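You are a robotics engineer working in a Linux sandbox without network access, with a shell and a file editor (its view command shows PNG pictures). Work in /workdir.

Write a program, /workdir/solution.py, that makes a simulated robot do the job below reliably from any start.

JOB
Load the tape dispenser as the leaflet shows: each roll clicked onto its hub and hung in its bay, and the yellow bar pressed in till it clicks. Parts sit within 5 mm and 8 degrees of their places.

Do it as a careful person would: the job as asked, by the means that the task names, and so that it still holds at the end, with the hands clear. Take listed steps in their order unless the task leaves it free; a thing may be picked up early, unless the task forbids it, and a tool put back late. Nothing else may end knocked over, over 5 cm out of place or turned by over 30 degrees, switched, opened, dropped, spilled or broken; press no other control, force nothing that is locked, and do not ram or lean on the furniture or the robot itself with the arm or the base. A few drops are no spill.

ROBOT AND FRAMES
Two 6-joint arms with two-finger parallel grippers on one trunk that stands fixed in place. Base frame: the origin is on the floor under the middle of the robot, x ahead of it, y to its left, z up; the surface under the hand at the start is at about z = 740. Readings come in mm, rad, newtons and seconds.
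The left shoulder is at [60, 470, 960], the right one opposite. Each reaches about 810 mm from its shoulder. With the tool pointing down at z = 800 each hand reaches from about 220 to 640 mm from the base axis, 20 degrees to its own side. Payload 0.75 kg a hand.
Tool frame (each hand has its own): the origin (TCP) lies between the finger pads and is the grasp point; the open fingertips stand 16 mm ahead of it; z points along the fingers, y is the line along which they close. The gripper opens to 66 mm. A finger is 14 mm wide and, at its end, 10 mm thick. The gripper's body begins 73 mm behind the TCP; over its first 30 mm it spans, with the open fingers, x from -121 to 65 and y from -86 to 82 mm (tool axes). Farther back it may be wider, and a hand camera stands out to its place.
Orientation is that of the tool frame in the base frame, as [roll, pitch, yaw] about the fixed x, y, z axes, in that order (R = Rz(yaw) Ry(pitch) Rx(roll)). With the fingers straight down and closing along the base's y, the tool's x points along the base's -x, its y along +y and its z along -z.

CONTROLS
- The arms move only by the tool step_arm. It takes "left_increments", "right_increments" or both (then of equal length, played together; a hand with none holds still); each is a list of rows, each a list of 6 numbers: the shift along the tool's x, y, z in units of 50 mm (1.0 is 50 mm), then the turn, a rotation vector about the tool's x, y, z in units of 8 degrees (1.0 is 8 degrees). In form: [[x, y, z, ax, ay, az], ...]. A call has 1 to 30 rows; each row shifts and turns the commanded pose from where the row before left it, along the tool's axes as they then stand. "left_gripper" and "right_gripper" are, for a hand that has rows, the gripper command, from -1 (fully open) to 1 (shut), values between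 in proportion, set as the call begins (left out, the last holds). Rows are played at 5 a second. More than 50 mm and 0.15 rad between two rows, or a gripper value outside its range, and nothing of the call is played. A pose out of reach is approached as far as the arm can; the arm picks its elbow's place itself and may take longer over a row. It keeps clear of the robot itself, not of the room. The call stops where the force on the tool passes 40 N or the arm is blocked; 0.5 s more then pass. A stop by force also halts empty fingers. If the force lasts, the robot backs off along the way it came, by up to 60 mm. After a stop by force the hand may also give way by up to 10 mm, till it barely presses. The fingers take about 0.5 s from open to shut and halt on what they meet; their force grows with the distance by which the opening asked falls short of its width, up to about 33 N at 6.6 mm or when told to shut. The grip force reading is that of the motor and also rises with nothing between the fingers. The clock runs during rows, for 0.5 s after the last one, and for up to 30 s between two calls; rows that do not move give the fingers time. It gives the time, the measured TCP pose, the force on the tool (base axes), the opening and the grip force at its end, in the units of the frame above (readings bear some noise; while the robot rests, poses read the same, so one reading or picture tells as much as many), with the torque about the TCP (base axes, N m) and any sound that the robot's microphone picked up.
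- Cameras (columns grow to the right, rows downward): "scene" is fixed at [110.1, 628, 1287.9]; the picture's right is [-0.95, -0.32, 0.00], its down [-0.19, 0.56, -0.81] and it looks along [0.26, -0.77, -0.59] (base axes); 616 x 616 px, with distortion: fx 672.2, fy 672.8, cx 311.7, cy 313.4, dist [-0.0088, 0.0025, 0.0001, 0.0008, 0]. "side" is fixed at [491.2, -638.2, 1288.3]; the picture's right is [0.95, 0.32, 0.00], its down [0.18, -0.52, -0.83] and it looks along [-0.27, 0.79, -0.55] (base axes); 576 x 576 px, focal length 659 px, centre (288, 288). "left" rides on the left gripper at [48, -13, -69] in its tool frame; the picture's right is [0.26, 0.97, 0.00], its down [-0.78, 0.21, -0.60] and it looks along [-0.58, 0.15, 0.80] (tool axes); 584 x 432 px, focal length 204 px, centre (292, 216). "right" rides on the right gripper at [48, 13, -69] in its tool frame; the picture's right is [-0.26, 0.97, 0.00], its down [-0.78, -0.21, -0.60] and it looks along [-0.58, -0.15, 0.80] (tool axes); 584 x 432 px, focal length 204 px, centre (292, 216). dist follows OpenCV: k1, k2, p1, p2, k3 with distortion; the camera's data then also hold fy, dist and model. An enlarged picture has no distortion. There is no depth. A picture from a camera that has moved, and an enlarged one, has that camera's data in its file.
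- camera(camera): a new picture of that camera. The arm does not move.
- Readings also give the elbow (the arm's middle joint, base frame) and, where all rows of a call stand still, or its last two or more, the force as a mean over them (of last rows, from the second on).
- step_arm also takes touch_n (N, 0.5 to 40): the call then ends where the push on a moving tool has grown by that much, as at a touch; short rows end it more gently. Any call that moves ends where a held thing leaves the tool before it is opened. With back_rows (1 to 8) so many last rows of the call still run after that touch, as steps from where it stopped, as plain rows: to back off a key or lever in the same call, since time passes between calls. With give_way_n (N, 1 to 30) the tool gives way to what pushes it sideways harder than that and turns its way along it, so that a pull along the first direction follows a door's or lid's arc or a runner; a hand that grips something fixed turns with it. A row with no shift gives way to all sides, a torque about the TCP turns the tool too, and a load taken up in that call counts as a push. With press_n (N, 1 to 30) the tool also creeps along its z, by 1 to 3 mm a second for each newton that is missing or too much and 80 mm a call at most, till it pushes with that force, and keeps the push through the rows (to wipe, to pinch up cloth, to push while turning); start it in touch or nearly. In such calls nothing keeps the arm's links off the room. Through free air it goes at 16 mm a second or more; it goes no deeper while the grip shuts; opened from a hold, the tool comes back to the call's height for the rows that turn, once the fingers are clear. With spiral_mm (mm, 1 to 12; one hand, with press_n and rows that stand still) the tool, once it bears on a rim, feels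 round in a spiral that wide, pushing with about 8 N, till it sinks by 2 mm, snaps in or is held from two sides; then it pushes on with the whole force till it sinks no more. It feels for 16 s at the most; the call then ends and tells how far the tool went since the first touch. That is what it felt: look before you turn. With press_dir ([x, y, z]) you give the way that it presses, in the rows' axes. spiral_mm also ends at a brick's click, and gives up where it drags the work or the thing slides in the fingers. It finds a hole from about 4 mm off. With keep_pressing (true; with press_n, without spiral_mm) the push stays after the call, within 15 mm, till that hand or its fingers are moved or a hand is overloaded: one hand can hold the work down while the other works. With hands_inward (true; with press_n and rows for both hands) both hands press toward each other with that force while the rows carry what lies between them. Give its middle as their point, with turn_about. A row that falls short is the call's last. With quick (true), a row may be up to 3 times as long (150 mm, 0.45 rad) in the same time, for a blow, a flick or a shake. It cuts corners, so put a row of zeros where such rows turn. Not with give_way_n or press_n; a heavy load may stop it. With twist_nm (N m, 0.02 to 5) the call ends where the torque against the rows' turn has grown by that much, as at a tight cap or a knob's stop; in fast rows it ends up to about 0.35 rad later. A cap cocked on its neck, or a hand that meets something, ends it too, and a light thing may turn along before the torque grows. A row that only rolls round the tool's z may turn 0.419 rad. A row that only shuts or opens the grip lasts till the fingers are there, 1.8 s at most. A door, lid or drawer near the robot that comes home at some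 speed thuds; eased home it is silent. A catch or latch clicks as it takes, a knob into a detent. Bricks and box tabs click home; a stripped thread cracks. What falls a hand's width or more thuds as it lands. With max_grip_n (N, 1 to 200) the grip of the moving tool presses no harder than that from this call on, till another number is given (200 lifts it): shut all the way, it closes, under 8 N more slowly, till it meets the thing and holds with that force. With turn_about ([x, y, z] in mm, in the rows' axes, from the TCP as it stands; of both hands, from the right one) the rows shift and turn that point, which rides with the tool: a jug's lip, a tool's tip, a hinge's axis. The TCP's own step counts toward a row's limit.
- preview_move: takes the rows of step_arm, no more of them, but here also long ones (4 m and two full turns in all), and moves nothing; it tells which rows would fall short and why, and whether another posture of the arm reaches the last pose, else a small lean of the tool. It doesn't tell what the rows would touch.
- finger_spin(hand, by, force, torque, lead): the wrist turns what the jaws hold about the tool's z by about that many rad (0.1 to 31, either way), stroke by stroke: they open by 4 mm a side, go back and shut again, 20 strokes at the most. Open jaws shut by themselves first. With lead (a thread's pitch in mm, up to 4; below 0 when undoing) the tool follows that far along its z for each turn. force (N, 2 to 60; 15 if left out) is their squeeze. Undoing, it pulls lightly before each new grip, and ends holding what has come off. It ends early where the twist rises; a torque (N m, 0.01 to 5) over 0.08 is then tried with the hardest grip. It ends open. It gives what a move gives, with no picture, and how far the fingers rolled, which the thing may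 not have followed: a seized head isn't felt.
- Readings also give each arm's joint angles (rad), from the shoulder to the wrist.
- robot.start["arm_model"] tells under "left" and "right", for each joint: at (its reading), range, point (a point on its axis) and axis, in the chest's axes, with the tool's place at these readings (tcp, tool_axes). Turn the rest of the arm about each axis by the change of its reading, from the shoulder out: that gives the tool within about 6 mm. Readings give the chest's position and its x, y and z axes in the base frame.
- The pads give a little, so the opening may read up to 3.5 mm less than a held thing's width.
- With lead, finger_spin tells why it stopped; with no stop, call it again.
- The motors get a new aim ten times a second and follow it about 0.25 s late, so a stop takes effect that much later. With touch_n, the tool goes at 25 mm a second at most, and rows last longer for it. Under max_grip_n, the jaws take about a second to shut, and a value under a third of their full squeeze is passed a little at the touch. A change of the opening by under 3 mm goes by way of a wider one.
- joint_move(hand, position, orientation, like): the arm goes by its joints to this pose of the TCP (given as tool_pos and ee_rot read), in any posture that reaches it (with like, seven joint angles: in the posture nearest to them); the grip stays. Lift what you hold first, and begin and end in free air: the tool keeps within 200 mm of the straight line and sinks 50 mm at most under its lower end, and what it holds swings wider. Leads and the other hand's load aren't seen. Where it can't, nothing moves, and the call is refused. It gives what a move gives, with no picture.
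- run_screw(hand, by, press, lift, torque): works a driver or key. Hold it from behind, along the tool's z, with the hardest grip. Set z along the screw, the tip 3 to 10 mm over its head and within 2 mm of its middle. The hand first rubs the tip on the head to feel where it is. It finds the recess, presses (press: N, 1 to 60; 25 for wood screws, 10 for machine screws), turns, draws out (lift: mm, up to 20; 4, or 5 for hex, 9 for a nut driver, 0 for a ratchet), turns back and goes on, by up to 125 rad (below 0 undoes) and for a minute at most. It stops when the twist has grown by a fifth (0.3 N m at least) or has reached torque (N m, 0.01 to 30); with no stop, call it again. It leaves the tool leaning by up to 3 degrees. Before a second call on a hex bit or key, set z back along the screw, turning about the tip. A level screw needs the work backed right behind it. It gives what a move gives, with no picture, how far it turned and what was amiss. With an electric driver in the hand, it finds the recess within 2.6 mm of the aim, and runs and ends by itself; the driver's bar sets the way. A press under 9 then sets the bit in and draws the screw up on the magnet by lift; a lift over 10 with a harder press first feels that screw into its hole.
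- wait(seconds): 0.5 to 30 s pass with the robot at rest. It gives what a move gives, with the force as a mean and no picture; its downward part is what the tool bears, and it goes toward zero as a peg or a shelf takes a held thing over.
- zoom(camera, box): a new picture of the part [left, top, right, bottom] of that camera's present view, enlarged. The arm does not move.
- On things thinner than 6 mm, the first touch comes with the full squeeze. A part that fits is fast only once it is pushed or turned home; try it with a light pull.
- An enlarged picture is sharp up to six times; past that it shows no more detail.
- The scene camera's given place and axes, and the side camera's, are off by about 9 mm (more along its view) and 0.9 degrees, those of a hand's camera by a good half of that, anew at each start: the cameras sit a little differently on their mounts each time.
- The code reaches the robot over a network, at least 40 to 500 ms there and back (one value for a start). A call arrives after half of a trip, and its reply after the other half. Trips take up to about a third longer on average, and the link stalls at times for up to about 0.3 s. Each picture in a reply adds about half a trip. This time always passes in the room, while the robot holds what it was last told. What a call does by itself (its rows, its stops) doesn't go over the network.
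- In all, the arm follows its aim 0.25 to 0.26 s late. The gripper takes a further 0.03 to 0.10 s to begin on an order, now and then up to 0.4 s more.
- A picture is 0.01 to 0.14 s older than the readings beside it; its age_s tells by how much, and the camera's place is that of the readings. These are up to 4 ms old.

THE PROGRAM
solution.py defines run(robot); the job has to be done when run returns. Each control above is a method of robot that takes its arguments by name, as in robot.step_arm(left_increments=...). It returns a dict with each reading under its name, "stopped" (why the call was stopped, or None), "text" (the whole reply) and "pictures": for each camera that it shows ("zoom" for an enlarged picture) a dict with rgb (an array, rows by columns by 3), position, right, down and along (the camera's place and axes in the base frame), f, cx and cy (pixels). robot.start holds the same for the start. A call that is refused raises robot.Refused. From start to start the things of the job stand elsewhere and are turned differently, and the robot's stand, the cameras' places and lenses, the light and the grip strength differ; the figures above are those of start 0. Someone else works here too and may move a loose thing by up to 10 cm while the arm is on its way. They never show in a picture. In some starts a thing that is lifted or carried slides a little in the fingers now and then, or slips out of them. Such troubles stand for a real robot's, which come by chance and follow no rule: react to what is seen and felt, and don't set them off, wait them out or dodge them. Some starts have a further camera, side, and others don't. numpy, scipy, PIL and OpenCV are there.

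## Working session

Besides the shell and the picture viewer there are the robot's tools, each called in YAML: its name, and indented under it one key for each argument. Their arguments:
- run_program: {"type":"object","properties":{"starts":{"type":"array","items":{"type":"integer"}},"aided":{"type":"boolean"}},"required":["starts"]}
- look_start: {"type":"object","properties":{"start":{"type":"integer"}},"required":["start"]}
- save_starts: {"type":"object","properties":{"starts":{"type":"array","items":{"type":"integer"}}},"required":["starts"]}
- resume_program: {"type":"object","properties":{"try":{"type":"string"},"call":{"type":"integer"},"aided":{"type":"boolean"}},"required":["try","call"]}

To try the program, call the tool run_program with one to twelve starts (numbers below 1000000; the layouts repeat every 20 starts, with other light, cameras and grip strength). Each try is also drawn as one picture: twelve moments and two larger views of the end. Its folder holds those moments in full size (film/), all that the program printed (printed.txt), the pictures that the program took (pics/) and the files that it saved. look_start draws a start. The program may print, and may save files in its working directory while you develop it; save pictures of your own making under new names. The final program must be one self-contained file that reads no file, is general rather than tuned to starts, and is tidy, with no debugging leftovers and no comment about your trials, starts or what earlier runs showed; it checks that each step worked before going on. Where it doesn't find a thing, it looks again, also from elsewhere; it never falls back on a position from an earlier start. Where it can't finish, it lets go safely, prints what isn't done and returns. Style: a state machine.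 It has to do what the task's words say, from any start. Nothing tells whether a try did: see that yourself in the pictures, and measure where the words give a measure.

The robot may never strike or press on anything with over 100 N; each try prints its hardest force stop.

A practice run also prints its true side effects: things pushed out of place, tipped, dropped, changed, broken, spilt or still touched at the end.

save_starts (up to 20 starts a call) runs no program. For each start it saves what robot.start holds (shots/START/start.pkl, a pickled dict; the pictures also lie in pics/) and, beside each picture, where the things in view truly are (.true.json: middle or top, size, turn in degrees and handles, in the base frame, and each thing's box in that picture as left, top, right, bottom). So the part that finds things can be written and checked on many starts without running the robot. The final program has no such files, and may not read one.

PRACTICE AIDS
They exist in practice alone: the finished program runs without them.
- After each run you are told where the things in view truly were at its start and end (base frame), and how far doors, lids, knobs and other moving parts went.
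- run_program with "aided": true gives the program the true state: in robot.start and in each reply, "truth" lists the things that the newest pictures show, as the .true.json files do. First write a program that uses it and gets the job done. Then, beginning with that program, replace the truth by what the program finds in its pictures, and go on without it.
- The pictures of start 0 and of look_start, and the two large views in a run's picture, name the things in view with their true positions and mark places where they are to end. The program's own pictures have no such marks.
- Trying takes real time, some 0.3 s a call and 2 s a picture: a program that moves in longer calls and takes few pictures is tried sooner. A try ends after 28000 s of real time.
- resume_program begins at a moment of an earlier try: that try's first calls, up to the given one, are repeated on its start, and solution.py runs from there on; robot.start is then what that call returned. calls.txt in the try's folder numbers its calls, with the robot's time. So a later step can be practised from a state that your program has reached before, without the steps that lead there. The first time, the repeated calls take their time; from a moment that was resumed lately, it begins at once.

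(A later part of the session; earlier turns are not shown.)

```bash
cd /workdir && cat src/30_vision.py src/40_arm.py
```

```text
# ---------------------------------------------------------------- fitting shapes to pictures

USUAL_MAT = np.array([-0.19, -0.12, 4.6])
NOISE = np.random.default_rng(0).normal(size=(3000, 6))


class View:
    """One picture, with the maps of colour and of edges that the fits read."""

    def __init__(self, picture, mat, rebalance=False):
        self.f, self.centre = picture['f'], np.array([picture['cx'], picture['cy']]) - 0.5
        self.rgb = cv2.GaussianBlur(np.asarray(picture['rgb'], np.float32), (0, 0), 0.7)
        self.size = np.array(self.rgb.shape[1::-1])
        red, green, blue = cv2.split(np.log(self.rgb + 8))
        self.colour = np.dstack([red - green, blue - green, (red + green + blue) / 3])
        is_mat = (red + blue - 2 * green < -0.25) & (red - green < -0.08) & (blue - green < -0.02) & (green > 3.7)
        self.mat = np.median(self.colour[is_mat], 0) if rebalance and is_mat.mean() > 0.03 else mat
        self.maps = {}

    def project(self, points):
        return points[..., :2] / np.maximum(points[..., 2:], 1.0) * self.f + self.centre

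    def likeness(self, colours):
        """For each pixel, how well it matches one of these colours, from 0 to 1."""
        if colours not in self.maps:
            misfit = np.min([norm((self.colour - self.mat - mean) / spread) for mean, spread in colours], 0)
            self.maps[colours] = (1 / (1 + (misfit / 1.3) ** 6)).astype(np.float32)
        return self.maps[colours]

    def ridges(self, blur):
        """For eight directions, how clearly an edge runs across that direction near each pixel."""
        if blur not in self.maps:
            smooth = cv2.GaussianBlur(self.rgb, (0, 0), 1.0)
            smooth_x, smooth_y = (cv2.Sobel(smooth, -1, *order) / 8 for order in ((1, 0), (0, 1)))
            xx, xy, yy = ((a * b).sum(2) / (smooth.mean(2) + 30) ** 2
                          for a, b in ((smooth_x, smooth_x), (smooth_x, smooth_y), (smooth_y, smooth_y)))
            layers = []
            for k in range(8):
                c, s = math.cos(k * math.pi / 8), math.sin(k * math.pi / 8)
                across = np.maximum(c * c * xx + 2 * c * s * xy + s * s * yy, 0)
                layer = across / (xx + yy + 0.05 ** 2)
                layers.append(cv2.GaussianBlur(layer ** 3, (0, 0), blur))
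            self.maps[blur] = np.array(layers)
        return self.maps[blur]

    def nearest_edges(self, pixels, normals, reach):
        """How far along its normal each pixel is from an edge, and how sure that is."""
        steps = np.arange(-3 * reach - 3, 3 * reach + 3.1, 0.5)
        along = normals[:, ::-1] * [-1, 1]
        lines = (pixels[:, None] + steps[:, None] * normals[:, None]).astype(np.float32)
        profile = np.mean([cv2.remap(self.rgb, lines + np.float32(k * along[:, None]), None, cv2.INTER_LINEAR,
                                     borderMode=cv2.BORDER_REPLICATE) for k in (-1.5, 0, 1.5)], 0)
        slope = norm(profile[:, 2:] - profile[:, :-2])
        before, here, after = slope[:, :-2], slope[:, 1:-1], slope[:, 2:]
        offset = steps[2:-2] + np.clip(0.25 * (after - before) / np.maximum(2 * here - after - before, 1e-6), -0.25, 0.25)
        contrast = (here / (profile[:, 2:-2].mean(2) + 30)) ** 2
        weight = ((here >= before) & (here > after)) * contrast / (contrast + 0.09 ** 2)
        weight *= np.exp(-0.5 * (offset / reach) ** 2) * (0.2 + here / (here.max(1, keepdims=True) + 1e-9))
        total = weight.sum(1)
        return (weight * offset).sum(1) / (total + 1e-9), total / (total + 0.15)


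class Outline:
    """Points on the visible edges of a shape, at a pose in the camera's frame."""

    def __init__(self, view, shape, pose, blockers, count):
        self.view, self.shape = view, shape
        start, end = shape.corners[shape.edges.T]
        front = ((shape.sides * (start - inv(pose)[:3, 3])[:, None]).sum(2) < 0).T
        depth = np.minimum(carry(pose, start)[:, 2], carry(pose, end)[:, 2])
        shown = ((front[0] != front[1]) | (front[0] & shape.sharp)) & (depth > 5)
        start, way = start[shown], (end - start)[shown]
        lengths = norm(view.project(carry(pose, start + way)) - view.project(carry(pose, start))).clip(1e-6, 600)
        ends = np.cumsum(lengths)
        marks = np.arange(1.5, lengths.sum(), max(3.0, lengths.sum() / count))
        edge = np.searchsorted(ends, marks)
        points, way = start[edge] + way[edge] * (1 - (ends[edge] - marks) / lengths[edge])[:, None], way[edge]
        seen = carry(pose, points)
        own = ~shape.hides(pose, seen)
        pixels = view.project(seen)
        free = own & (pixels > 3).all(1) & (pixels < view.size - 4).all(1)
        for other, other_pose in blockers:
            free[free] = ~other.hides(other_pose, seen[free])
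        self.points, self.way, self.share = points[free], way[free], free.sum() / max(own.sum(), 1)
        self.pixels, self.normals, self.slopes = self.linearise(pose)
        self.beside = [side * 2.5 * self.normals for side in (1, -1)]
        rays = [np.c_[(self.pixels + step - view.centre) / view.f, np.ones(len(step))] for step in self.beside]
        self.inside = [shape.hides(pose, 3000 * ray) for ray in rays]

    def linearise(self, pose):
        """Pixels, edge normals, and how a twist of the shape moves each pixel along its normal."""
        seen = carry(pose, self.points)
        pixels = self.view.project(seen)
        along = self.view.project(carry(pose, self.points + 1e-3 * self.way)) - pixels
        normals = along[:, ::-1] * [-1, 1] / (norm(along)[:, None] + 1e-12)
        pull = np.c_[normals * self.view.f, -(normals * (pixels - self.view.centre)).sum(1)] / seen[:, 2:] @ pose[:3, :3]
        return pixels, normals, np.c_[pull, np.cross(self.points, pull)]

    def scores(self, pose, twists, blur):
        """How well edges and colours agree with the picture after each of these twists."""
        view = self.view
        spin = twists[:, None, 3:]
        swing = np.cross(spin, self.points)
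        pixels = view.project(carry(pose, self.points + twists[:, None, :3] + swing + np.cross(spin, swing) / 2))

        def index(at):
            at = np.clip(np.rint(at), 0, view.size - 1).astype(int)
            return at[..., 1], at[..., 0]
        direction = np.rint(np.arctan2(self.normals[:, 1], self.normals[:, 0]) * 8 / math.pi).astype(int) % 8
        edges = view.ridges(blur)[(direction, *index(pixels))].mean(1)
        likeness = cv2.GaussianBlur(view.likeness(self.shape.colours), (0, 0), blur / 2)
        found, inside = np.hstack([likeness[index(pixels + step)] for step in self.beside]), np.hstack(self.inside)
        return edges, (found @ inside) / max(inside.sum(), 1) - (found @ ~inside) / max((~inside).sum(), 1)


class Fit:
    """A shape's pose in the camera's frame, refined from a guess, with its covariance and quality."""

    def __init__(self, view, shape, pose, expected, covariance, blockers):
        self.pose, self.quality, self.share, self.good = pose, 0.0, 0.0, False
        prior = np.linalg.inv(covariance)
        for reaches in ((3, 3, 2), (2, 1.5, 1.2), (1, 1, 1)):
            outline = Outline(view, shape, self.pose, blockers, 900)
            if len(outline.points) < 20:
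                return
            for reach in reaches:
                pixels, normals, slopes = outline.linearise(self.pose)
                offsets, weights = view.nearest_edges(pixels, normals, reach)
                weighted = slopes.T * weights / (1.2 * reach) ** 2
                information, pull = weighted @ slopes, weighted @ offsets
                step = np.linalg.solve(information + prior, pull + prior @ to_twist(inv(self.pose) @ expected))
                self.pose = self.pose @ from_twist(step)
        self.covariance = np.linalg.inv(information + np.diag([1e-4] * 3 + [1.0] * 3))
        self.measured = self.covariance @ (pull - information @ step)
        self.share, self.edge = outline.share, weights.mean()
        self.colour = outline.scores(self.pose, np.zeros((1, 6)), 1.0)[1][0]
        self.quality = self.edge + 0.3 * self.colour
        self.good = self.edge > 0.5 and self.colour > (0.12 if YELLOW in shape.colours else 0.3)


def likely_poses(view, shape, pose, covariance, blockers, tries, keep):
    """The best distinct poses among random draws round a pose, each with its score."""
    outline = Outline(view, shape, pose, blockers, 300)
    if len(outline.points) < 15:
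        return []
    root = np.linalg.cholesky(covariance)
    spread = math.sqrt(((outline.slopes @ root) ** 2).sum(1).mean())
    blur = 1.0 if spread < 4 else 2.0 if spread < 12 else 4.0
    twists = NOISE[:tries] * np.linspace(0, 1, tries)[:, None] ** 0.2 * 1.5 @ root.T
    edges, colours = outline.scores(pose, twists, blur)
    scores, best = edges + 0.5 * colours, []
    for _ in range(keep):
        top = twists[scores.argmax()]
        scores[norm((twists - top) @ outline.slopes.T) < 1.5 * blur * math.sqrt(len(outline.points))] = -9
        for size in (0.3, 0.15, 0.08):
            near = top + np.vstack([np.zeros(6), NOISE[:tries // 15] @ root.T * size])
            edges, colours = outline.scores(pose, near, max(1.0, blur / 2))
            top = near[(edges + 0.5 * colours).argmax()]
        best.append(((edges + 0.5 * colours).max(), pose @ from_twist(top)))
    return best


def best_fit(view, shape, expected, covariance, blockers):
    guesses = [expected] + [pose for _, pose in likely_poses(view, shape, expected, covariance, blockers, 1500, 3)]
    return max((Fit(view, shape, pose, expected, covariance, blockers) for pose in guesses), key=lambda fit: fit.quality)


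def colour_peaks(view, camera, shape, rest, yaws, count):
    """Places on the table whose colours look like the shape lying in its resting pose."""
    cell, corner = 3.0, np.array([190.0, -450.0])
    corners = carry(rest, shape.corners)
    x, y = np.meshgrid(corner[0] + cell * np.arange(170), corner[1] + cell * np.arange(320))
    level = TABLE + 0.7 * corners[:, 2].max() + 0.3 * corners[:, 2].min() if len(shape.boxes) < 2 else TABLE + 30
    pixels = view.project(carry(inv(camera), np.dstack([x, y, np.full(x.shape, level)])))
    plan = cv2.remap(view.likeness(shape.colours), pixels.astype(np.float32), None, cv2.INTER_LINEAR)
    half, layers = int(shape.radius / cell) + 8, []
    for yaw in yaws:
        inside = np.zeros((2 * half + 1,) * 2, np.uint8)
        for triangle in (carry(turn(2, yaw), corners)[shape.triangles, :2] / cell + half).round().astype(np.int32):
            cv2.fillConvexPoly(inside, triangle, 1)
        around = cv2.dilate(inside, np.ones((13, 13), np.uint8)) - cv2.dilate(inside, np.ones((5, 5), np.uint8))
        layers.append(cv2.filter2D(plan, -1, np.float32(inside / inside.sum() - around / around.sum())))
    response, peaks = np.max(layers, 0), []
    for _ in range(count):
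        peak = np.unravel_index(response.argmax(), response.shape)
        if response[peak] > max(0.03, 0.3 * np.max(layers)):
            peaks.append(move(x[peak], y[peak], TABLE) @ turn(2, yaws[np.argmax(layers, 0)[peak]]) @ rest)
        response[np.hypot(x - x[peak], y - y[peak]) < 0.7 * shape.radius] = -1
    return peaks


# ---------------------------------------------------------------- the arms

def camera_pose(picture):
    left, _, right = np.linalg.svd(np.array([picture['right'], picture['down'], picture['along']], float).T)
    pose = move(*picture['position'])
    pose[:3, :3] = left @ right
    return pose


class Arm:
    """One arm as its motors read it. Joint angles are kept unmirrored, the same for both arms."""

    LIMITS = np.array([(-3.05, 3.05), (-1.81, 1.22), (0.04, 3.1), (-3.05, 3.05), (-1.83, 2.19), (-3.05, 3.05)])
    DROOP = np.array([0.0, -0.024, -0.008, 0.0, -0.002, 0.0])
    PLAY = np.array([0.0045, 0.014, 0.006, 0.003, 0.0015, 0.002])
    STIFFNESS = np.array([50, 265, 227, 20, 60, 15])
    AXES = (2, 1, 1, 0, 1, 0)
    UPPER, FORE, HAND = (59.55, 0.0, 300.0), 300.0, 199.7
    LINKS = (move(), move(), move(*UPPER) @ turn(1, -math.pi / 2), move(FORE), move(), move())
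    FLANGE = move(HAND) @ turn(1, math.pi / 2)
    REACH = norm(UPPER) + FORE

    def __init__(self, side, start):
        self.side, self.outward = side, 1 if side == 'left' else -1
        self.signs = np.array([-self.outward, 1, 1, -self.outward, 1, -self.outward])
        self.shoulder = np.add(start['chest position'], start['arm_model'][side]['point'][1]).round()
        self.read(start)
        self.mount = inv(self.pose(self.q)) @ camera_pose(start['pictures'][side])
        self.droop, self.play, self.aim, self.looked_from = self.DROOP, self.PLAY, self.q + self.DROOP, self.q
        self.whole, self.load, self.hold, self.way_out = None, None, 0.0, None

    def read(self, reply):
        """Take in a reply; the reading of the tool's pose sharpens the coarser joint readings."""
        q = np.delete(reply[self.side + '_joint angles'], 2) * self.signs
        weights = np.array([7, 7, 7, 1200, 1200, 1200])
        slopes = self.slopes(self.pose, q) * weights[:, None]
        error = self.gap(self.pose(q), from_angles(reply[self.side + '_tool_pos'], reply[self.side + '_ee_rot'])) * weights
        self.q = q + np.linalg.solve(slopes.T @ slopes + np.eye(6) * 1200 ** 2, slopes.T @ error)
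        self.opening, self.force = reply[self.side + '_opening'], np.array(reply[self.side + '_force'])

    @staticmethod
    def gap(pose, goal):
        """Shift and turn from one pose to another, in base axes."""
        return np.concatenate([goal[:3, 3] - pose[:3, 3], to_twist(goal @ inv(pose))[3:]])

    def slopes(self, model, q):
        here = model(q)
        return np.array([self.gap(here, model(q + step)) for step in np.eye(6) * 1e-5]).T / 1e-5

    def frames(self, q):
        frames = [move(*self.shoulder)]
        for link, axis, angle in zip(self.LINKS, self.AXES, q):
            frames.append(frames[-1] @ link @ turn(axis, angle))
        return frames[1:] + [frames[-1] @ self.FLANGE]

    def pose(self, q):
        return self.frames(q)[-1]

    def weight(self, q):
        """Roughly the torque of the arm's own weight on each joint (N m)."""
        frames = self.frames(q)
        masses = [(1, 0.0094, frames[2][:3, 3]), (2, 0.0069, frames[3][:3, 3]), (5, 0.0083, carry(frames[6], (-15, 0, -90)))]
        torques = np.zeros(6)
        for j, (frame, axis) in enumerate(zip(frames, self.AXES)):
            lever = sum(force * (point - frame[:3, 3]) for last, force, point in masses if j <= last)
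            torques[j] = frame[0, axis] * lever[1] - frame[1, axis] * lever[0]
        return torques

    def overreach(self, pose):
        return norm(pose[:3, 3] - self.HAND * pose[:3, 2] - self.shoulder) - self.REACH

    def solve(self, pose):
        """Both sets of joint angles that give this pose; none if it is out of reach."""
        wrist = pose[:3, 3] - self.HAND * pose[:3, 2] - self.shoulder
        span, upper = norm(wrist), norm(self.UPPER)
        if not 10 < span < self.REACH - 0.1:
            return []
        heading, rise = math.atan2(wrist[1], wrist[0]), math.asin(wrist[2] / span)
        at_shoulder = math.acos((upper ** 2 + span ** 2 - self.FORE ** 2) / (2 * upper * span))
        pitch = math.acos((self.FORE ** 2 + span ** 2 - upper ** 2) / (2 * self.FORE * span)) - rise
        shoulder = math.pi / 2 - rise - at_shoulder - math.atan2(self.UPPER[0], self.UPPER[2])
        m = (turn(1, -pitch) @ turn(2, -heading) @ pose)[:3, :3] @ self.FLANGE[:3, :3].T
        return [np.array([heading, shoulder, pitch - shoulder + math.pi / 2, math.atan2(s * m[1, 0], -s * m[2, 0]),
                          s * math.acos(min(1.0, max(-1.0, m[0, 0]))), math.atan2(s * m[0, 1], s * m[0, 2])])
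                for s in (1, -1)]

    def ease(self, q):
        """1 well inside the arm's range, 0 or less at a joint limit, at full stretch or with the wrist straight."""
        upper = norm(self.UPPER)
        bend = q[2] - math.atan2(self.UPPER[0], self.UPPER[2])
        span = math.sqrt(upper ** 2 + self.FORE ** 2 + 2 * upper * self.FORE * math.cos(bend))
        margins = np.minimum(q - self.LIMITS[:, 0], self.LIMITS[:, 1] - q)
        return min(1.0, (margins.min() - 0.05) / 0.25, (self.REACH - 3 - span) / 30, (abs(q[4]) - 0.2) / 0.4)


# ---------------------------------------------------------------- what is known of the world

class Thing:
    """A part: its pose is in the base frame or, while an arm holds it, in that arm's tool frame."""

    def __init__(self, name, shape, rests, yaws=(0.0,)):
        self.name, self.shape, self.rests, self.yaws = name, shape, rests, yaws
        self.pose, self.holder = None, None
        self.round = len(yaws) == 1


class World:
    """Kalman filter over the errors of both arms and the poses of the things."""

    BASE, OFFSET, SAG, LOCAL, MOUNT = (slice(6 * k, 6 * k + 6) for k in range(5))
    LOCAL_SPREAD = np.array([1.2, 1.2, 1.2, 0.006, 0.006, 0.006])
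    ARM_SPREAD = np.concatenate([(4, 4, 8, 0.01, 0.01, 0.01), [0.025] * 6, (1e-4, 0.002, 0.004, 0.012, 0.012, 0.012),
                                 LOCAL_SPREAD, (5, 5, 5, 0.007, 0.007, 0.007)])
    MIDDLE = move(400, 0, TABLE)

    def __init__(self, arms, things):
        sizes = [30] * len(arms) + [6] * len(things)
        self.at = {owner: np.arange(end - size, end) for owner, size, end in zip(arms + things, sizes, np.cumsum(sizes))}
        self.state = np.zeros(sum(sizes))
        self.covariance = np.diag(np.concatenate([self.ARM_SPREAD] * len(arms) + [np.ones(6 * len(things))]) ** 2)

    def tool(self, arm, q=None, state=None):
        """Where the tool truly is at these joint readings."""
        q = arm.q if q is None else q
        errors = (self.state if state is None else state)[self.at[arm]]
        bent = arm.pose(q + errors[self.OFFSET] + errors[self.SAG] * arm.weight(q))
        return self.MIDDLE @ from_twist(errors[self.BASE]) @ inv(self.MIDDLE) @ bent @ from_twist(errors[self.LOCAL])

    def mount(self, arm, state=None):
        return arm.mount @ from_twist((self.state if state is None else state)[self.at[arm]][self.MOUNT])

    def camera(self, arm, state=None):
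        return self.tool(arm, state=state) @ self.mount(arm, state)

    def pose(self, thing, state=None):
        pose = thing.pose @ from_twist((self.state if state is None else state)[self.at[thing]])
        return pose if thing.holder is None else self.tool(thing.holder, state=state) @ pose

    def in_hand(self, thing):
        return thing.pose @ from_twist(self.state[self.at[thing]])

    def joints(self, arm, goal, near, rounds=3):
        """The joint readings, nearest to those given, at which the tool is truly at the goal."""
        q = near
        for _ in range(rounds):
            options = arm.solve(goal @ inv(self.tool(arm, q)) @ arm.pose(q))
            if not options:
                return None
            q = min(options, key=lambda option: np.abs(option - near).sum())
        return q

    def put(self, thing, pose, spread, holder=None):
        """Start afresh on a thing, from a pose in the base frame."""
        thing.pose, thing.holder = pose if holder is None else inv(self.tool(holder)) @ pose, holder
        at = self.at[thing]
        self.state[at] = self.covariance[at, :] = self.covariance[:, at] = 0
        self.loosen(thing, spread)

    def loosen(self, thing, spread):
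        at = self.at[thing]
        self.covariance[at, at] += (np.array(spread) * [1, 1, 1, 1, 1, 0.01 if thing.round else 1]) ** 2

    def drift(self, arm):
        """The part of an arm's error that no model explains changes as the arm moves."""
        kept = math.exp(-norm(arm.q - arm.looked_from) / 2.0 - 0.005)
        at, arm.looked_from = self.at[arm][self.LOCAL], arm.q
        self.state[at] *= kept
        self.covariance[at, :] *= kept
        self.covariance[:, at] *= kept
        self.covariance[at, at] += (1 - kept ** 2) * self.LOCAL_SPREAD ** 2

    def linearise(self, arm, thing, state):
        """The thing's pose in the arm's camera frame, and how it depends on the state."""
        def seen(at_state):
            return inv(self.camera(arm, at_state)) @ self.pose(thing, at_state)
        pose, slopes = seen(state), np.zeros((6, len(state)))
        for i in np.concatenate([self.at[owner] for owner in {arm, thing, thing.holder or arm}]):
            nudged = state.copy()
            nudged[i] += 1e-5
            slopes[:, i] = to_twist(inv(pose) @ seen(nudged)) / 1e-5
        return pose, slopes

    def expect(self, arm, thing):
        pose, slopes = self.linearise(arm, thing, self.state)
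        return pose, slopes @ self.covariance @ slopes.T

    def update(self, arm, thing, fit, gate=math.inf):
        """Take in a fit, unless it disagrees with what is known by more than the gate allows."""
        ray = inv(fit.pose)[:3, 3] - thing.shape.middle
        noise = fit.covariance * 2 + np.diag([0.15] * 3 + [0.002] * 3) ** 2
        noise[:3, :3] += np.outer(ray, ray) * 0.005 ** 2
        state = self.state
        for _ in range(3):
            pose, slopes = self.linearise(arm, thing, state)
            difference = to_twist(inv(pose) @ fit.pose) + fit.measured + slopes @ (state - self.state)
            if thing.round:
                difference[5] = 0
            weight = np.linalg.inv(slopes @ self.covariance @ slopes.T + noise)
            gain = self.covariance @ slopes.T @ weight
            state = self.state + gain @ difference
        self.surprise = difference @ weight @ difference
        if self.surprise > gate:
            return False
        self.state = state
        self.covariance -= gain @ slopes @ self.covariance
        self.covariance = (self.covariance + self.covariance.T) / 2
        return True
```

```bash
cd /workdir && cat src/50_eyes.py src/60_motion.py
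```

```text
# ---------------------------------------------------------------- looking

RESTING = (1.0, 1.0, 0.2, 0.002, 0.002, 0.02)
SHIFTED = (40.0, 40.0, 0.2, 0.002, 0.002, 0.4)
GRASPED = (2.5, 2.5, 2.5, 0.05, 0.05, 0.05)


class Eyes:
    """Takes pictures with the hand cameras and keeps the world up to date."""

    def __init__(self, robot, world, arms, things, fingers):
        self.robot, self.world, self.arms, self.things, self.fingers = robot, world, arms, things, fingers

    def view(self, arm, picture):
        """A whole picture, which also gives the camera's colour balance."""
        arm.whole = View(picture, arm.whole.mat if arm.whole else USUAL_MAT, rebalance=True)
        return arm.whole

    def snap(self, arm, box=None):
        if box is None:
            picture = self.robot.camera(camera=arm.side)['pictures'][arm.side]
        else:
            picture = self.robot.zoom(camera=arm.side, box=box)['pictures']['zoom']
        for each in self.arms:
            self.world.drift(each)
        return self.view(arm, picture) if box is None else View(picture, arm.whole.mat)

    def blockers(self, arm, thing):
        """What may stand between the arm's camera and the thing."""
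        into = inv(self.world.camera(arm))
        hands = [(hand_shape(each.opening), into @ self.world.tool(each)) for each in self.arms]
        return hands + [(other.shape, into @ self.world.pose(other)) for other in self.things
                        if other is not thing and other.pose is not None]

    def calibrate(self, arm, view):
        """The fingers in the picture show how the camera sits on the hand."""
        self.fingers.shape = fingers_shape(arm.opening)
        self.world.put(self.fingers, self.world.tool(arm), (0.2, 0.1, 0.2, 0.001, 0.001, 0.001), arm)
        expected, covariance = self.world.expect(arm, self.fingers)
        fit = best_fit(view, self.fingers.shape, expected, covariance, [])
        return fit.good and self.world.update(arm, self.fingers, fit, 40)

    def track(self, arm, view, thing):
        """Fit a thing near where it should be. True if it was seen there."""
        expected, covariance = self.world.expect(arm, thing)
        slack = (2, 2, 2, 0.03, 0.03, 0.03) if thing.holder else (2, 2, 0.5, 0.003, 0.003, 0.02)
        covariance += np.diag(np.array(slack) * [1, 1, 1, 1, 1, 0.01 if thing.round else 1]) ** 2
        fit = best_fit(view, thing.shape, expected, covariance, self.blockers(arm, thing))
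        if not fit.good or fit.share < 0.2:
            return False
        if not self.world.update(arm, thing, fit, 35):
            self.world.loosen(thing, np.array(slack) * 3)
            return self.world.update(arm, thing, fit, 35)
        return True

    def look(self, arm, things):
        """Take an enlarged picture of some things. Returns those that were seen where they should be."""
        into, picture = inv(self.world.camera(arm)), arm.whole
        pixels = []
        for thing in things:
            expected, covariance = self.world.expect(arm, thing)
            margin = 8 + 3 * math.sqrt(covariance[:3, :3].trace()) * picture.f / norm(expected[:3, 3])
            corners = np.clip(picture.project(carry(into @ self.world.pose(thing), thing.shape.corners)), 0, picture.size)
            pixels += [corners.min(0) - margin, corners.max(0) + margin]
        low, high = np.clip(np.min(pixels, 0), 0, picture.size), np.clip(np.max(pixels, 0), 0, picture.size)
        half = picture.size / 2 * np.clip(((high - low) / picture.size).max(), 0.25, 1.0)
        middle = np.clip((low + high) / 2, half, picture.size - half)
        view = self.snap(arm, [int(v) for v in (*(middle - half), *(middle + half))])
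        return [thing for thing in things if self.track(arm, view, thing)]

    def detect(self, arm, view, thing):
        """Search a whole picture for a thing resting anywhere on the table. True if it was found."""
        camera, blockers = self.world.camera(arm), self.blockers(arm, thing)
        covariance = np.diag([7, 7, 6, 0.03, 0.03, 0.001 if thing.round else 0.07]) ** 2
        guesses = []
        for rest in thing.rests:
            spins = thing.yaws if thing.name == 'dispenser' else (0.0,)
            for peak, spin in itertools.product(colour_peaks(view, camera, thing.shape, rest, thing.yaws, 2), spins):
                guess = inv(camera) @ peak @ turn(2, spin)
                guesses += [(score, pose, rest) for score, pose in
                            likely_poses(view, thing.shape, guess, covariance, blockers, 600 if len(spins) > 1 else 1500,
                                         1 if len(spins) > 1 else 2)]
        guesses.sort(key=lambda guess: -guess[0])
        fits = [(Fit(view, thing.shape, pose, pose, covariance, blockers), rest) for _, pose, rest in guesses[:4]]
        fits = [(fit, rest) for fit, rest in fits if fit.good and fit.share > 0.6]
        if not fits:
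            return False
        fit, rest = max(fits, key=lambda pair: pair[0].quality)
        lying = aligned(camera @ fit.pose @ inv(rest), 2, UP)
        lying[2, 3] = TABLE
        self.world.put(thing, lying @ rest, SHIFTED)
        if not self.world.update(arm, thing, fit, 35):
            thing.pose = None
        return thing.pose is not None


# ---------------------------------------------------------------- keeping clear

TIP = move(PAD_X, 0, FINGERTIP)
BODY_BALLS = np.array([(x, y, -79, 5) for x in (-12, 12) for y in (-71, -58, -44, -28, -10, 10, 28, 44, 58, 71)]
                      + [(side * (26 - abs(y) / 7), y, -93, 6) for side in (1, -1) for y in range(-70, 71, 20)]
                      + [(x, y, z, 16) for x, z in ((-76, -122), (-98, -106)) for y in (-10, 10)]
                      + [(-45, 0, -120, 16), (53, 6, -77, 15), (53, -6, -77, 15), (-6, 0, -118, 33), (0, 0, -165, 40)], float)


def finger_balls(opening):
    return np.array([(x, side * (opening / 2 + y), z, r) for side in (1, -1) for x, y, z, r in (
        (1, 1, 13, 3), (5.5, 1, 13, 3), (-1, 2, 4, 5), (6, 2, 4, 5), (-3, 5, -8, 7), (7, 5, -8, 7), (-7, 9, -22, 11),
        (7, 9, -22, 11), (-15, 11, -42, 15), (14, 11, -42, 15), (-12, 12, -62, 15), (10, 12, -62, 15))])


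def ball_gap(some, others):
    near = others[norm(others[:, :3] - some[:, :3].mean(0)) < 450]
    return (cdist(some[:, :3], near[:, :3]) - some[:, 3:] - near[:, 3]).min(initial=99)


def hull_points(shape):
    return shape.corners[::len(shape.corners) // 90 | 1]


class Room:
    """Distances between an arm, with what it holds, and everything else."""

    def __init__(self, world, arms, things):
        self.world, self.arms, self.things = world, arms, things
        self.back, self.left, self.right = 650.0, 400.0, -400.0
        self.stands = []
        self.stand_shape = Shape([lathe([(25, 0), (25, 40)])], tubes=[(-99, 25, 0, STAND_TOP + FLANGE_LOW)])

    def mark_out(self, hubs):
        """The leaflet stands close behind the hubs' stands, and other people's things lie beyond them."""
        places = np.array([self.world.pose(hub)[:3, 3] for hub in hubs])
        self.stands = [move(x, y, TABLE) for x, y, _ in places]
        self.back, self.left, self.right = places[:, 0].max() + 59, places[:, 1].max() + 105, places[:, 1].min() - 170

    @staticmethod
    def links(arm, tool, q):
        """Balls (x, y, z, radius) along the upper arm and the forearm."""
        elbow = arm.shoulder + (turn(2, q[0]) @ turn(1, q[1]))[:3, :3] @ arm.UPPER
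        wrist = tool[:3, 3] - arm.HAND * tool[:3, 2]
        steps = np.arange(1, 7)[:, None] / 6
        return np.c_[np.vstack([arm.shoulder + (elbow - arm.shoulder) * steps, elbow + (wrist - elbow) * steps]), np.full(12, 45)]

    def arm_balls(self, arm, tool, q, opening):
        hand = np.vstack([finger_balls(opening), BODY_BALLS])
        return np.vstack([np.c_[carry(tool, hand[:, :3]), hand[:, 3]], self.links(arm, tool, q)])

    def surroundings(self, points):
        x, y, z = (points - (0, 0, TABLE)).T
        leaflet = np.maximum((self.back - x) * 0.88 + z * 0.47, z - 280)
        tall = np.max([self.left + 200 - y, z - 200, 250 - x], 0)
        return np.min([z, leaflet, tall, np.maximum(self.left - y, z - 90), np.maximum(y - self.right, z - 50),
                       np.maximum(x - 200, z - 105)], 0)

    def leeway(self, thing, points):
        """How far points of a thing that lies on the table are from all else."""
        gaps = [other.shape.distance(carry(inv(self.world.pose(other)), points)).min() for other in self.things
                if other is not thing and other.pose is not None]
        gaps += [self.stand_shape.distance(carry(inv(stand), points)).min() for stand in self.stands]
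        return min(*gaps, self.back - points[:, 0].max())

    def checker(self, arm, opening, other_arm, cargo=None, touching=()):
        """A function of a tool pose and its joint angles that gives the least gap to anything, in mm.

        The other arm is given as balls. The fingers and the cargo (points in the tool frame) may touch
        the things named in touching.
        """
        world = self.world
        solids = [(thing.shape, inv(world.pose(thing)), thing in touching) for thing in self.things
                  if thing.pose is not None and thing.holder is not arm and not (thing.holder and thing in touching)]
        solids += [(self.stand_shape, inv(stand), bool(touching)) for stand in self.stands]
        cargo = np.zeros((0, 3)) if cargo is None else cargo
        hand = np.vstack([BODY_BALLS, finger_balls(opening), np.c_[cargo, np.zeros(len(cargo))]])
        body = 12 + len(BODY_BALLS)
        allowance = (np.arange(12 + len(hand)) >= body) * 10.0 * bool(touching)

        def gap(tool, q, rival=other_arm):
            balls = np.vstack([self.links(arm, tool, q), np.c_[carry(tool, hand[:, :3]), hand[:, 3]]])
            least = min(40, (self.surroundings(balls[:, :3]) - balls[:, 3] + allowance).min())
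            for shape, into, touched in solids:
                some = balls[:body] if touched else balls
                points = carry(into, some[:, :3])
                near = norm(points - shape.middle) - some[:, 3] < shape.radius + least
                if near.any():
                    least = min(least, (shape.distance(points[near]) - some[near, 3]).min())
            return min(least, ball_gap(balls[:len(balls) - len(cargo) * bool(touching)], rival))
        return gap

    def route(self, arm, goal):
        """Joint angles to pass on the way to a goal, ending with it; None if no clear way is found."""
        world, start, other = self.world, arm.q, self.arms[1 - self.arms.index(arm)]
        cargo = None if arm.load is None else carry(world.in_hand(arm.load), hull_points(arm.load.shape))
        checker = self.checker(arm, arm.opening, self.arm_balls(other, world.tool(other), other.q, other.opening), cargo)

        def gap(q):
            return checker(world.tool(arm, q), q)
        ends = [(q, gap(q)) for q in (start, goal)]

        def clear(a, b):
            for t in np.linspace(0, 1, int(np.abs(b - a).max() / 0.05) + 3)[1:-1]:
                q = a + (b - a) * t
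                if gap(q) < min(25, *(least - 3 + 60 * np.abs(q - end).max() for end, least in ends)):
                    return False
            return True

        def raised(q, height):
            return world.joints(arm, move(-0.4 * height, 0.4 * height * arm.outward, height) @ world.tool(arm, q), q)
        ways = [[]] + [way for h in (50, 100, 170) for way in
                       ([raised(start, h)], [raised(goal, h)], [raised(start, h), raised(goal, h)])]
        middle, random = (start + goal) / 2, np.random.default_rng(0)
        ways += [[middle + random.normal(size=6) * 0.35 - (0, 0.3, 0, 0, 0, 0)] for _ in range(40)]
        for way in ways:
            if all(q is not None and ((q > arm.LIMITS[:, 0] + 0.05) & (q < arm.LIMITS[:, 1] - 0.05)).all() and gap(q) > 25
                   for q in way) and all(map(clear, [start] + way, way + [goal])):
                return way + [goal]
        return None


# ---------------------------------------------------------------- moving

class Setback(Exception):
    """A step did not work; the job looks at how things stand and goes on from there."""


class Motion:
    """Drives the arms by their joints, making up for the droop and the friction of each."""

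    def __init__(self, robot, world, room, arms):
        self.robot, self.world, self.room, self.arms = robot, world, room, arms
        self.clicks = 0

    def call(self, arm, aim, control, **arguments):
        """Run a control that leaves the arm's motors aiming at these joint angles."""
        try:
            reply = control(**arguments)
        except self.robot.Refused as refusal:
            raise Setback('the %s arm was refused a move: %s' % (arm.side, refusal))
        for each in self.arms:
            each.read(reply)
        arm.aim = arm.q if reply['stopped'] else aim
        self.clicks += any(sound in str(reply.get('heard')) for sound in ('click', 'snap'))
        if reply['stopped']:
            raise Setback('the %s arm was stopped: %s' % (arm.side, reply['stopped']))
        for each in self.arms:
            if each.load is not None and each.opening < each.hold - 4:
                raise Setback('the %s slipped from the %s hand' % (each.load.name, each.side))

    def play(self, arm, aims, still=1, **options):
        poses = [arm.pose(q) for q in (arm.aim, *aims)]
        rows = [(to_twist(inv(a) @ b) / np.repeat([50, math.radians(8)], 3)).tolist() for a, b in zip(poses, poses[1:])]
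        self.call(arm, aims[-1], self.robot.step_arm, **{arm.side + '_increments': rows + [[0.0] * 6] * still}, **options)

    def rest(self, arm, **options):
        """Aim the motors so that the arm stays where it is and pushes on nothing."""
        self.play(arm, [(arm.aim + arm.q + arm.droop) / 2, arm.q + arm.droop], 2, **options)

    def grip(self, arm, opening):
        self.rest(arm, **{arm.side + '_gripper': max(-1.0, 1 - opening / 33)})

    @staticmethod
    def learn(arm, direction):
        """After a free move each joint lags its aim by its droop and its play."""
        miss = (arm.aim - arm.q - arm.droop - direction * arm.play) * np.abs(direction)
        arm.droop = arm.droop + miss * (0.25, 0.35, 0.35, 0.25, 0.25, 0.25)
        arm.play = np.clip(arm.play + direction * miss * (0.2, 0.35, 0.15, 0.05, 0.03, 0.03), 0.5 * arm.PLAY, 2 * arm.PLAY)

    def travel(self, arm, goal):
        """Go through free air to these joint angles."""
        way = self.room.route(arm, goal)
        if way is None:
            raise Setback('no clear way for the %s arm' % arm.side)
        for q in way:
            direction = np.sign(q - arm.q)
            aim = np.clip(q + arm.droop + direction * arm.play, *arm.LIMITS.T)
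            self.call(arm, aim, self.robot.joint_move, hand=arm.side, position=arm.pose(aim)[:3, 3].tolist(),
                      orientation=to_angles(arm.pose(aim)), like=np.insert(aim * arm.signs, 2, 0).tolist())
            if np.abs(arm.q - q).max() > 0.15:
                raise Setback('the %s arm did not get there' % arm.side)
        self.call(arm, arm.aim, self.robot.wait, seconds=0.5)
        self.learn(arm, direction)

    def step(self, arm, goal, pace=6.0, free=True):
        """Move the tool to a pose nearby, at a pace in mm a row. Returns by how far it missed."""
        q = self.world.joints(arm, goal, arm.q)
        if q is None or np.abs(q - arm.q).max() > 0.8:
            raise Setback('out of reach of the %s arm' % arm.side)
        change, gap = q - arm.q, arm.gap(self.world.tool(arm), goal)
        direction = np.sign(change) * (np.abs(change) > 0.2 * arm.PLAY)
        lead = arm.q + arm.droop + direction * arm.play
        count = min(int(max(norm(gap[:3]), 150 * norm(gap[3:])) / pace) + 1, 28)
        self.play(arm, [lead + change * (k + 1) / count for k in range(count)])
        if free:
            self.learn(arm, direction)
        return norm(arm.gap(self.world.tool(arm), goal) * (1, 1, 1, 40, 40, 40))

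    def glide(self, arm, goal, stride=20.0, pace=6.0):
        """Move the tool along a straight line, correcting after each stride."""
        start = self.world.tool(arm)
        way = to_twist(inv(start) @ goal)
        count = int(max(norm(way[:3]), 150 * norm(way[3:])) / stride) + 1
        for k in range(count):
            miss = self.step(arm, start @ from_twist(way * (k + 1) / count), pace)
            if miss > 14:
                raise Setback('something is in the way of the %s hand' % arm.side)
        return miss

    def settle(self, arm, goal, precision):
        """Glide to a pose and go on correcting until the tool rests close to it."""
        miss = self.glide(arm, goal, 14.0)
        for attempt in range(10):
            if miss < precision * (1 + 0.1 * attempt):
                return
            miss = self.step(arm, goal)
        raise Setback('the %s hand does not come to rest in its place' % arm.side)

    def lower(self, arm, goal, depth):
        """Lower the load to a goal through a mouth at that height above it; where it catches, lift it and try again."""
        for _ in range(4):
            self.glide(arm, shifted(goal, UP, depth + 8))
            self.step(arm, shifted(goal, UP, depth + 3), 3.0)
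            for height in np.linspace(depth + 3, 0, int(depth / 5) + 3)[1:]:
                miss = self.step(arm, shifted(goal, UP, height), 3.0, free=False)
                if miss > 5:
                    break
            if miss < 4.5:
                return
        raise Setback('the %s has caught on an edge' % arm.load.name)

    def press(self, arm, force, depth):
        """Push straight down, harder and harder, until something clicks. True if it did."""
        clicks, start = self.clicks, self.world.tool(arm)[:3, 3]
        for level in np.arange(6, force + 0.1, 3):
            levers = arm.slopes(arm.pose, arm.q)[:3] / 1000
            missing = np.clip((level * UP - arm.force) * (0.4, 0.4, 0.9), -6, 6)
            self.play(arm, [arm.aim - missing @ levers / arm.STIFFNESS], 2)
            if self.clicks > clicks or norm(self.world.tool(arm)[:3, 3] - start) > depth:
                break
        self.rest(arm)
        return self.clicks > clicks
```

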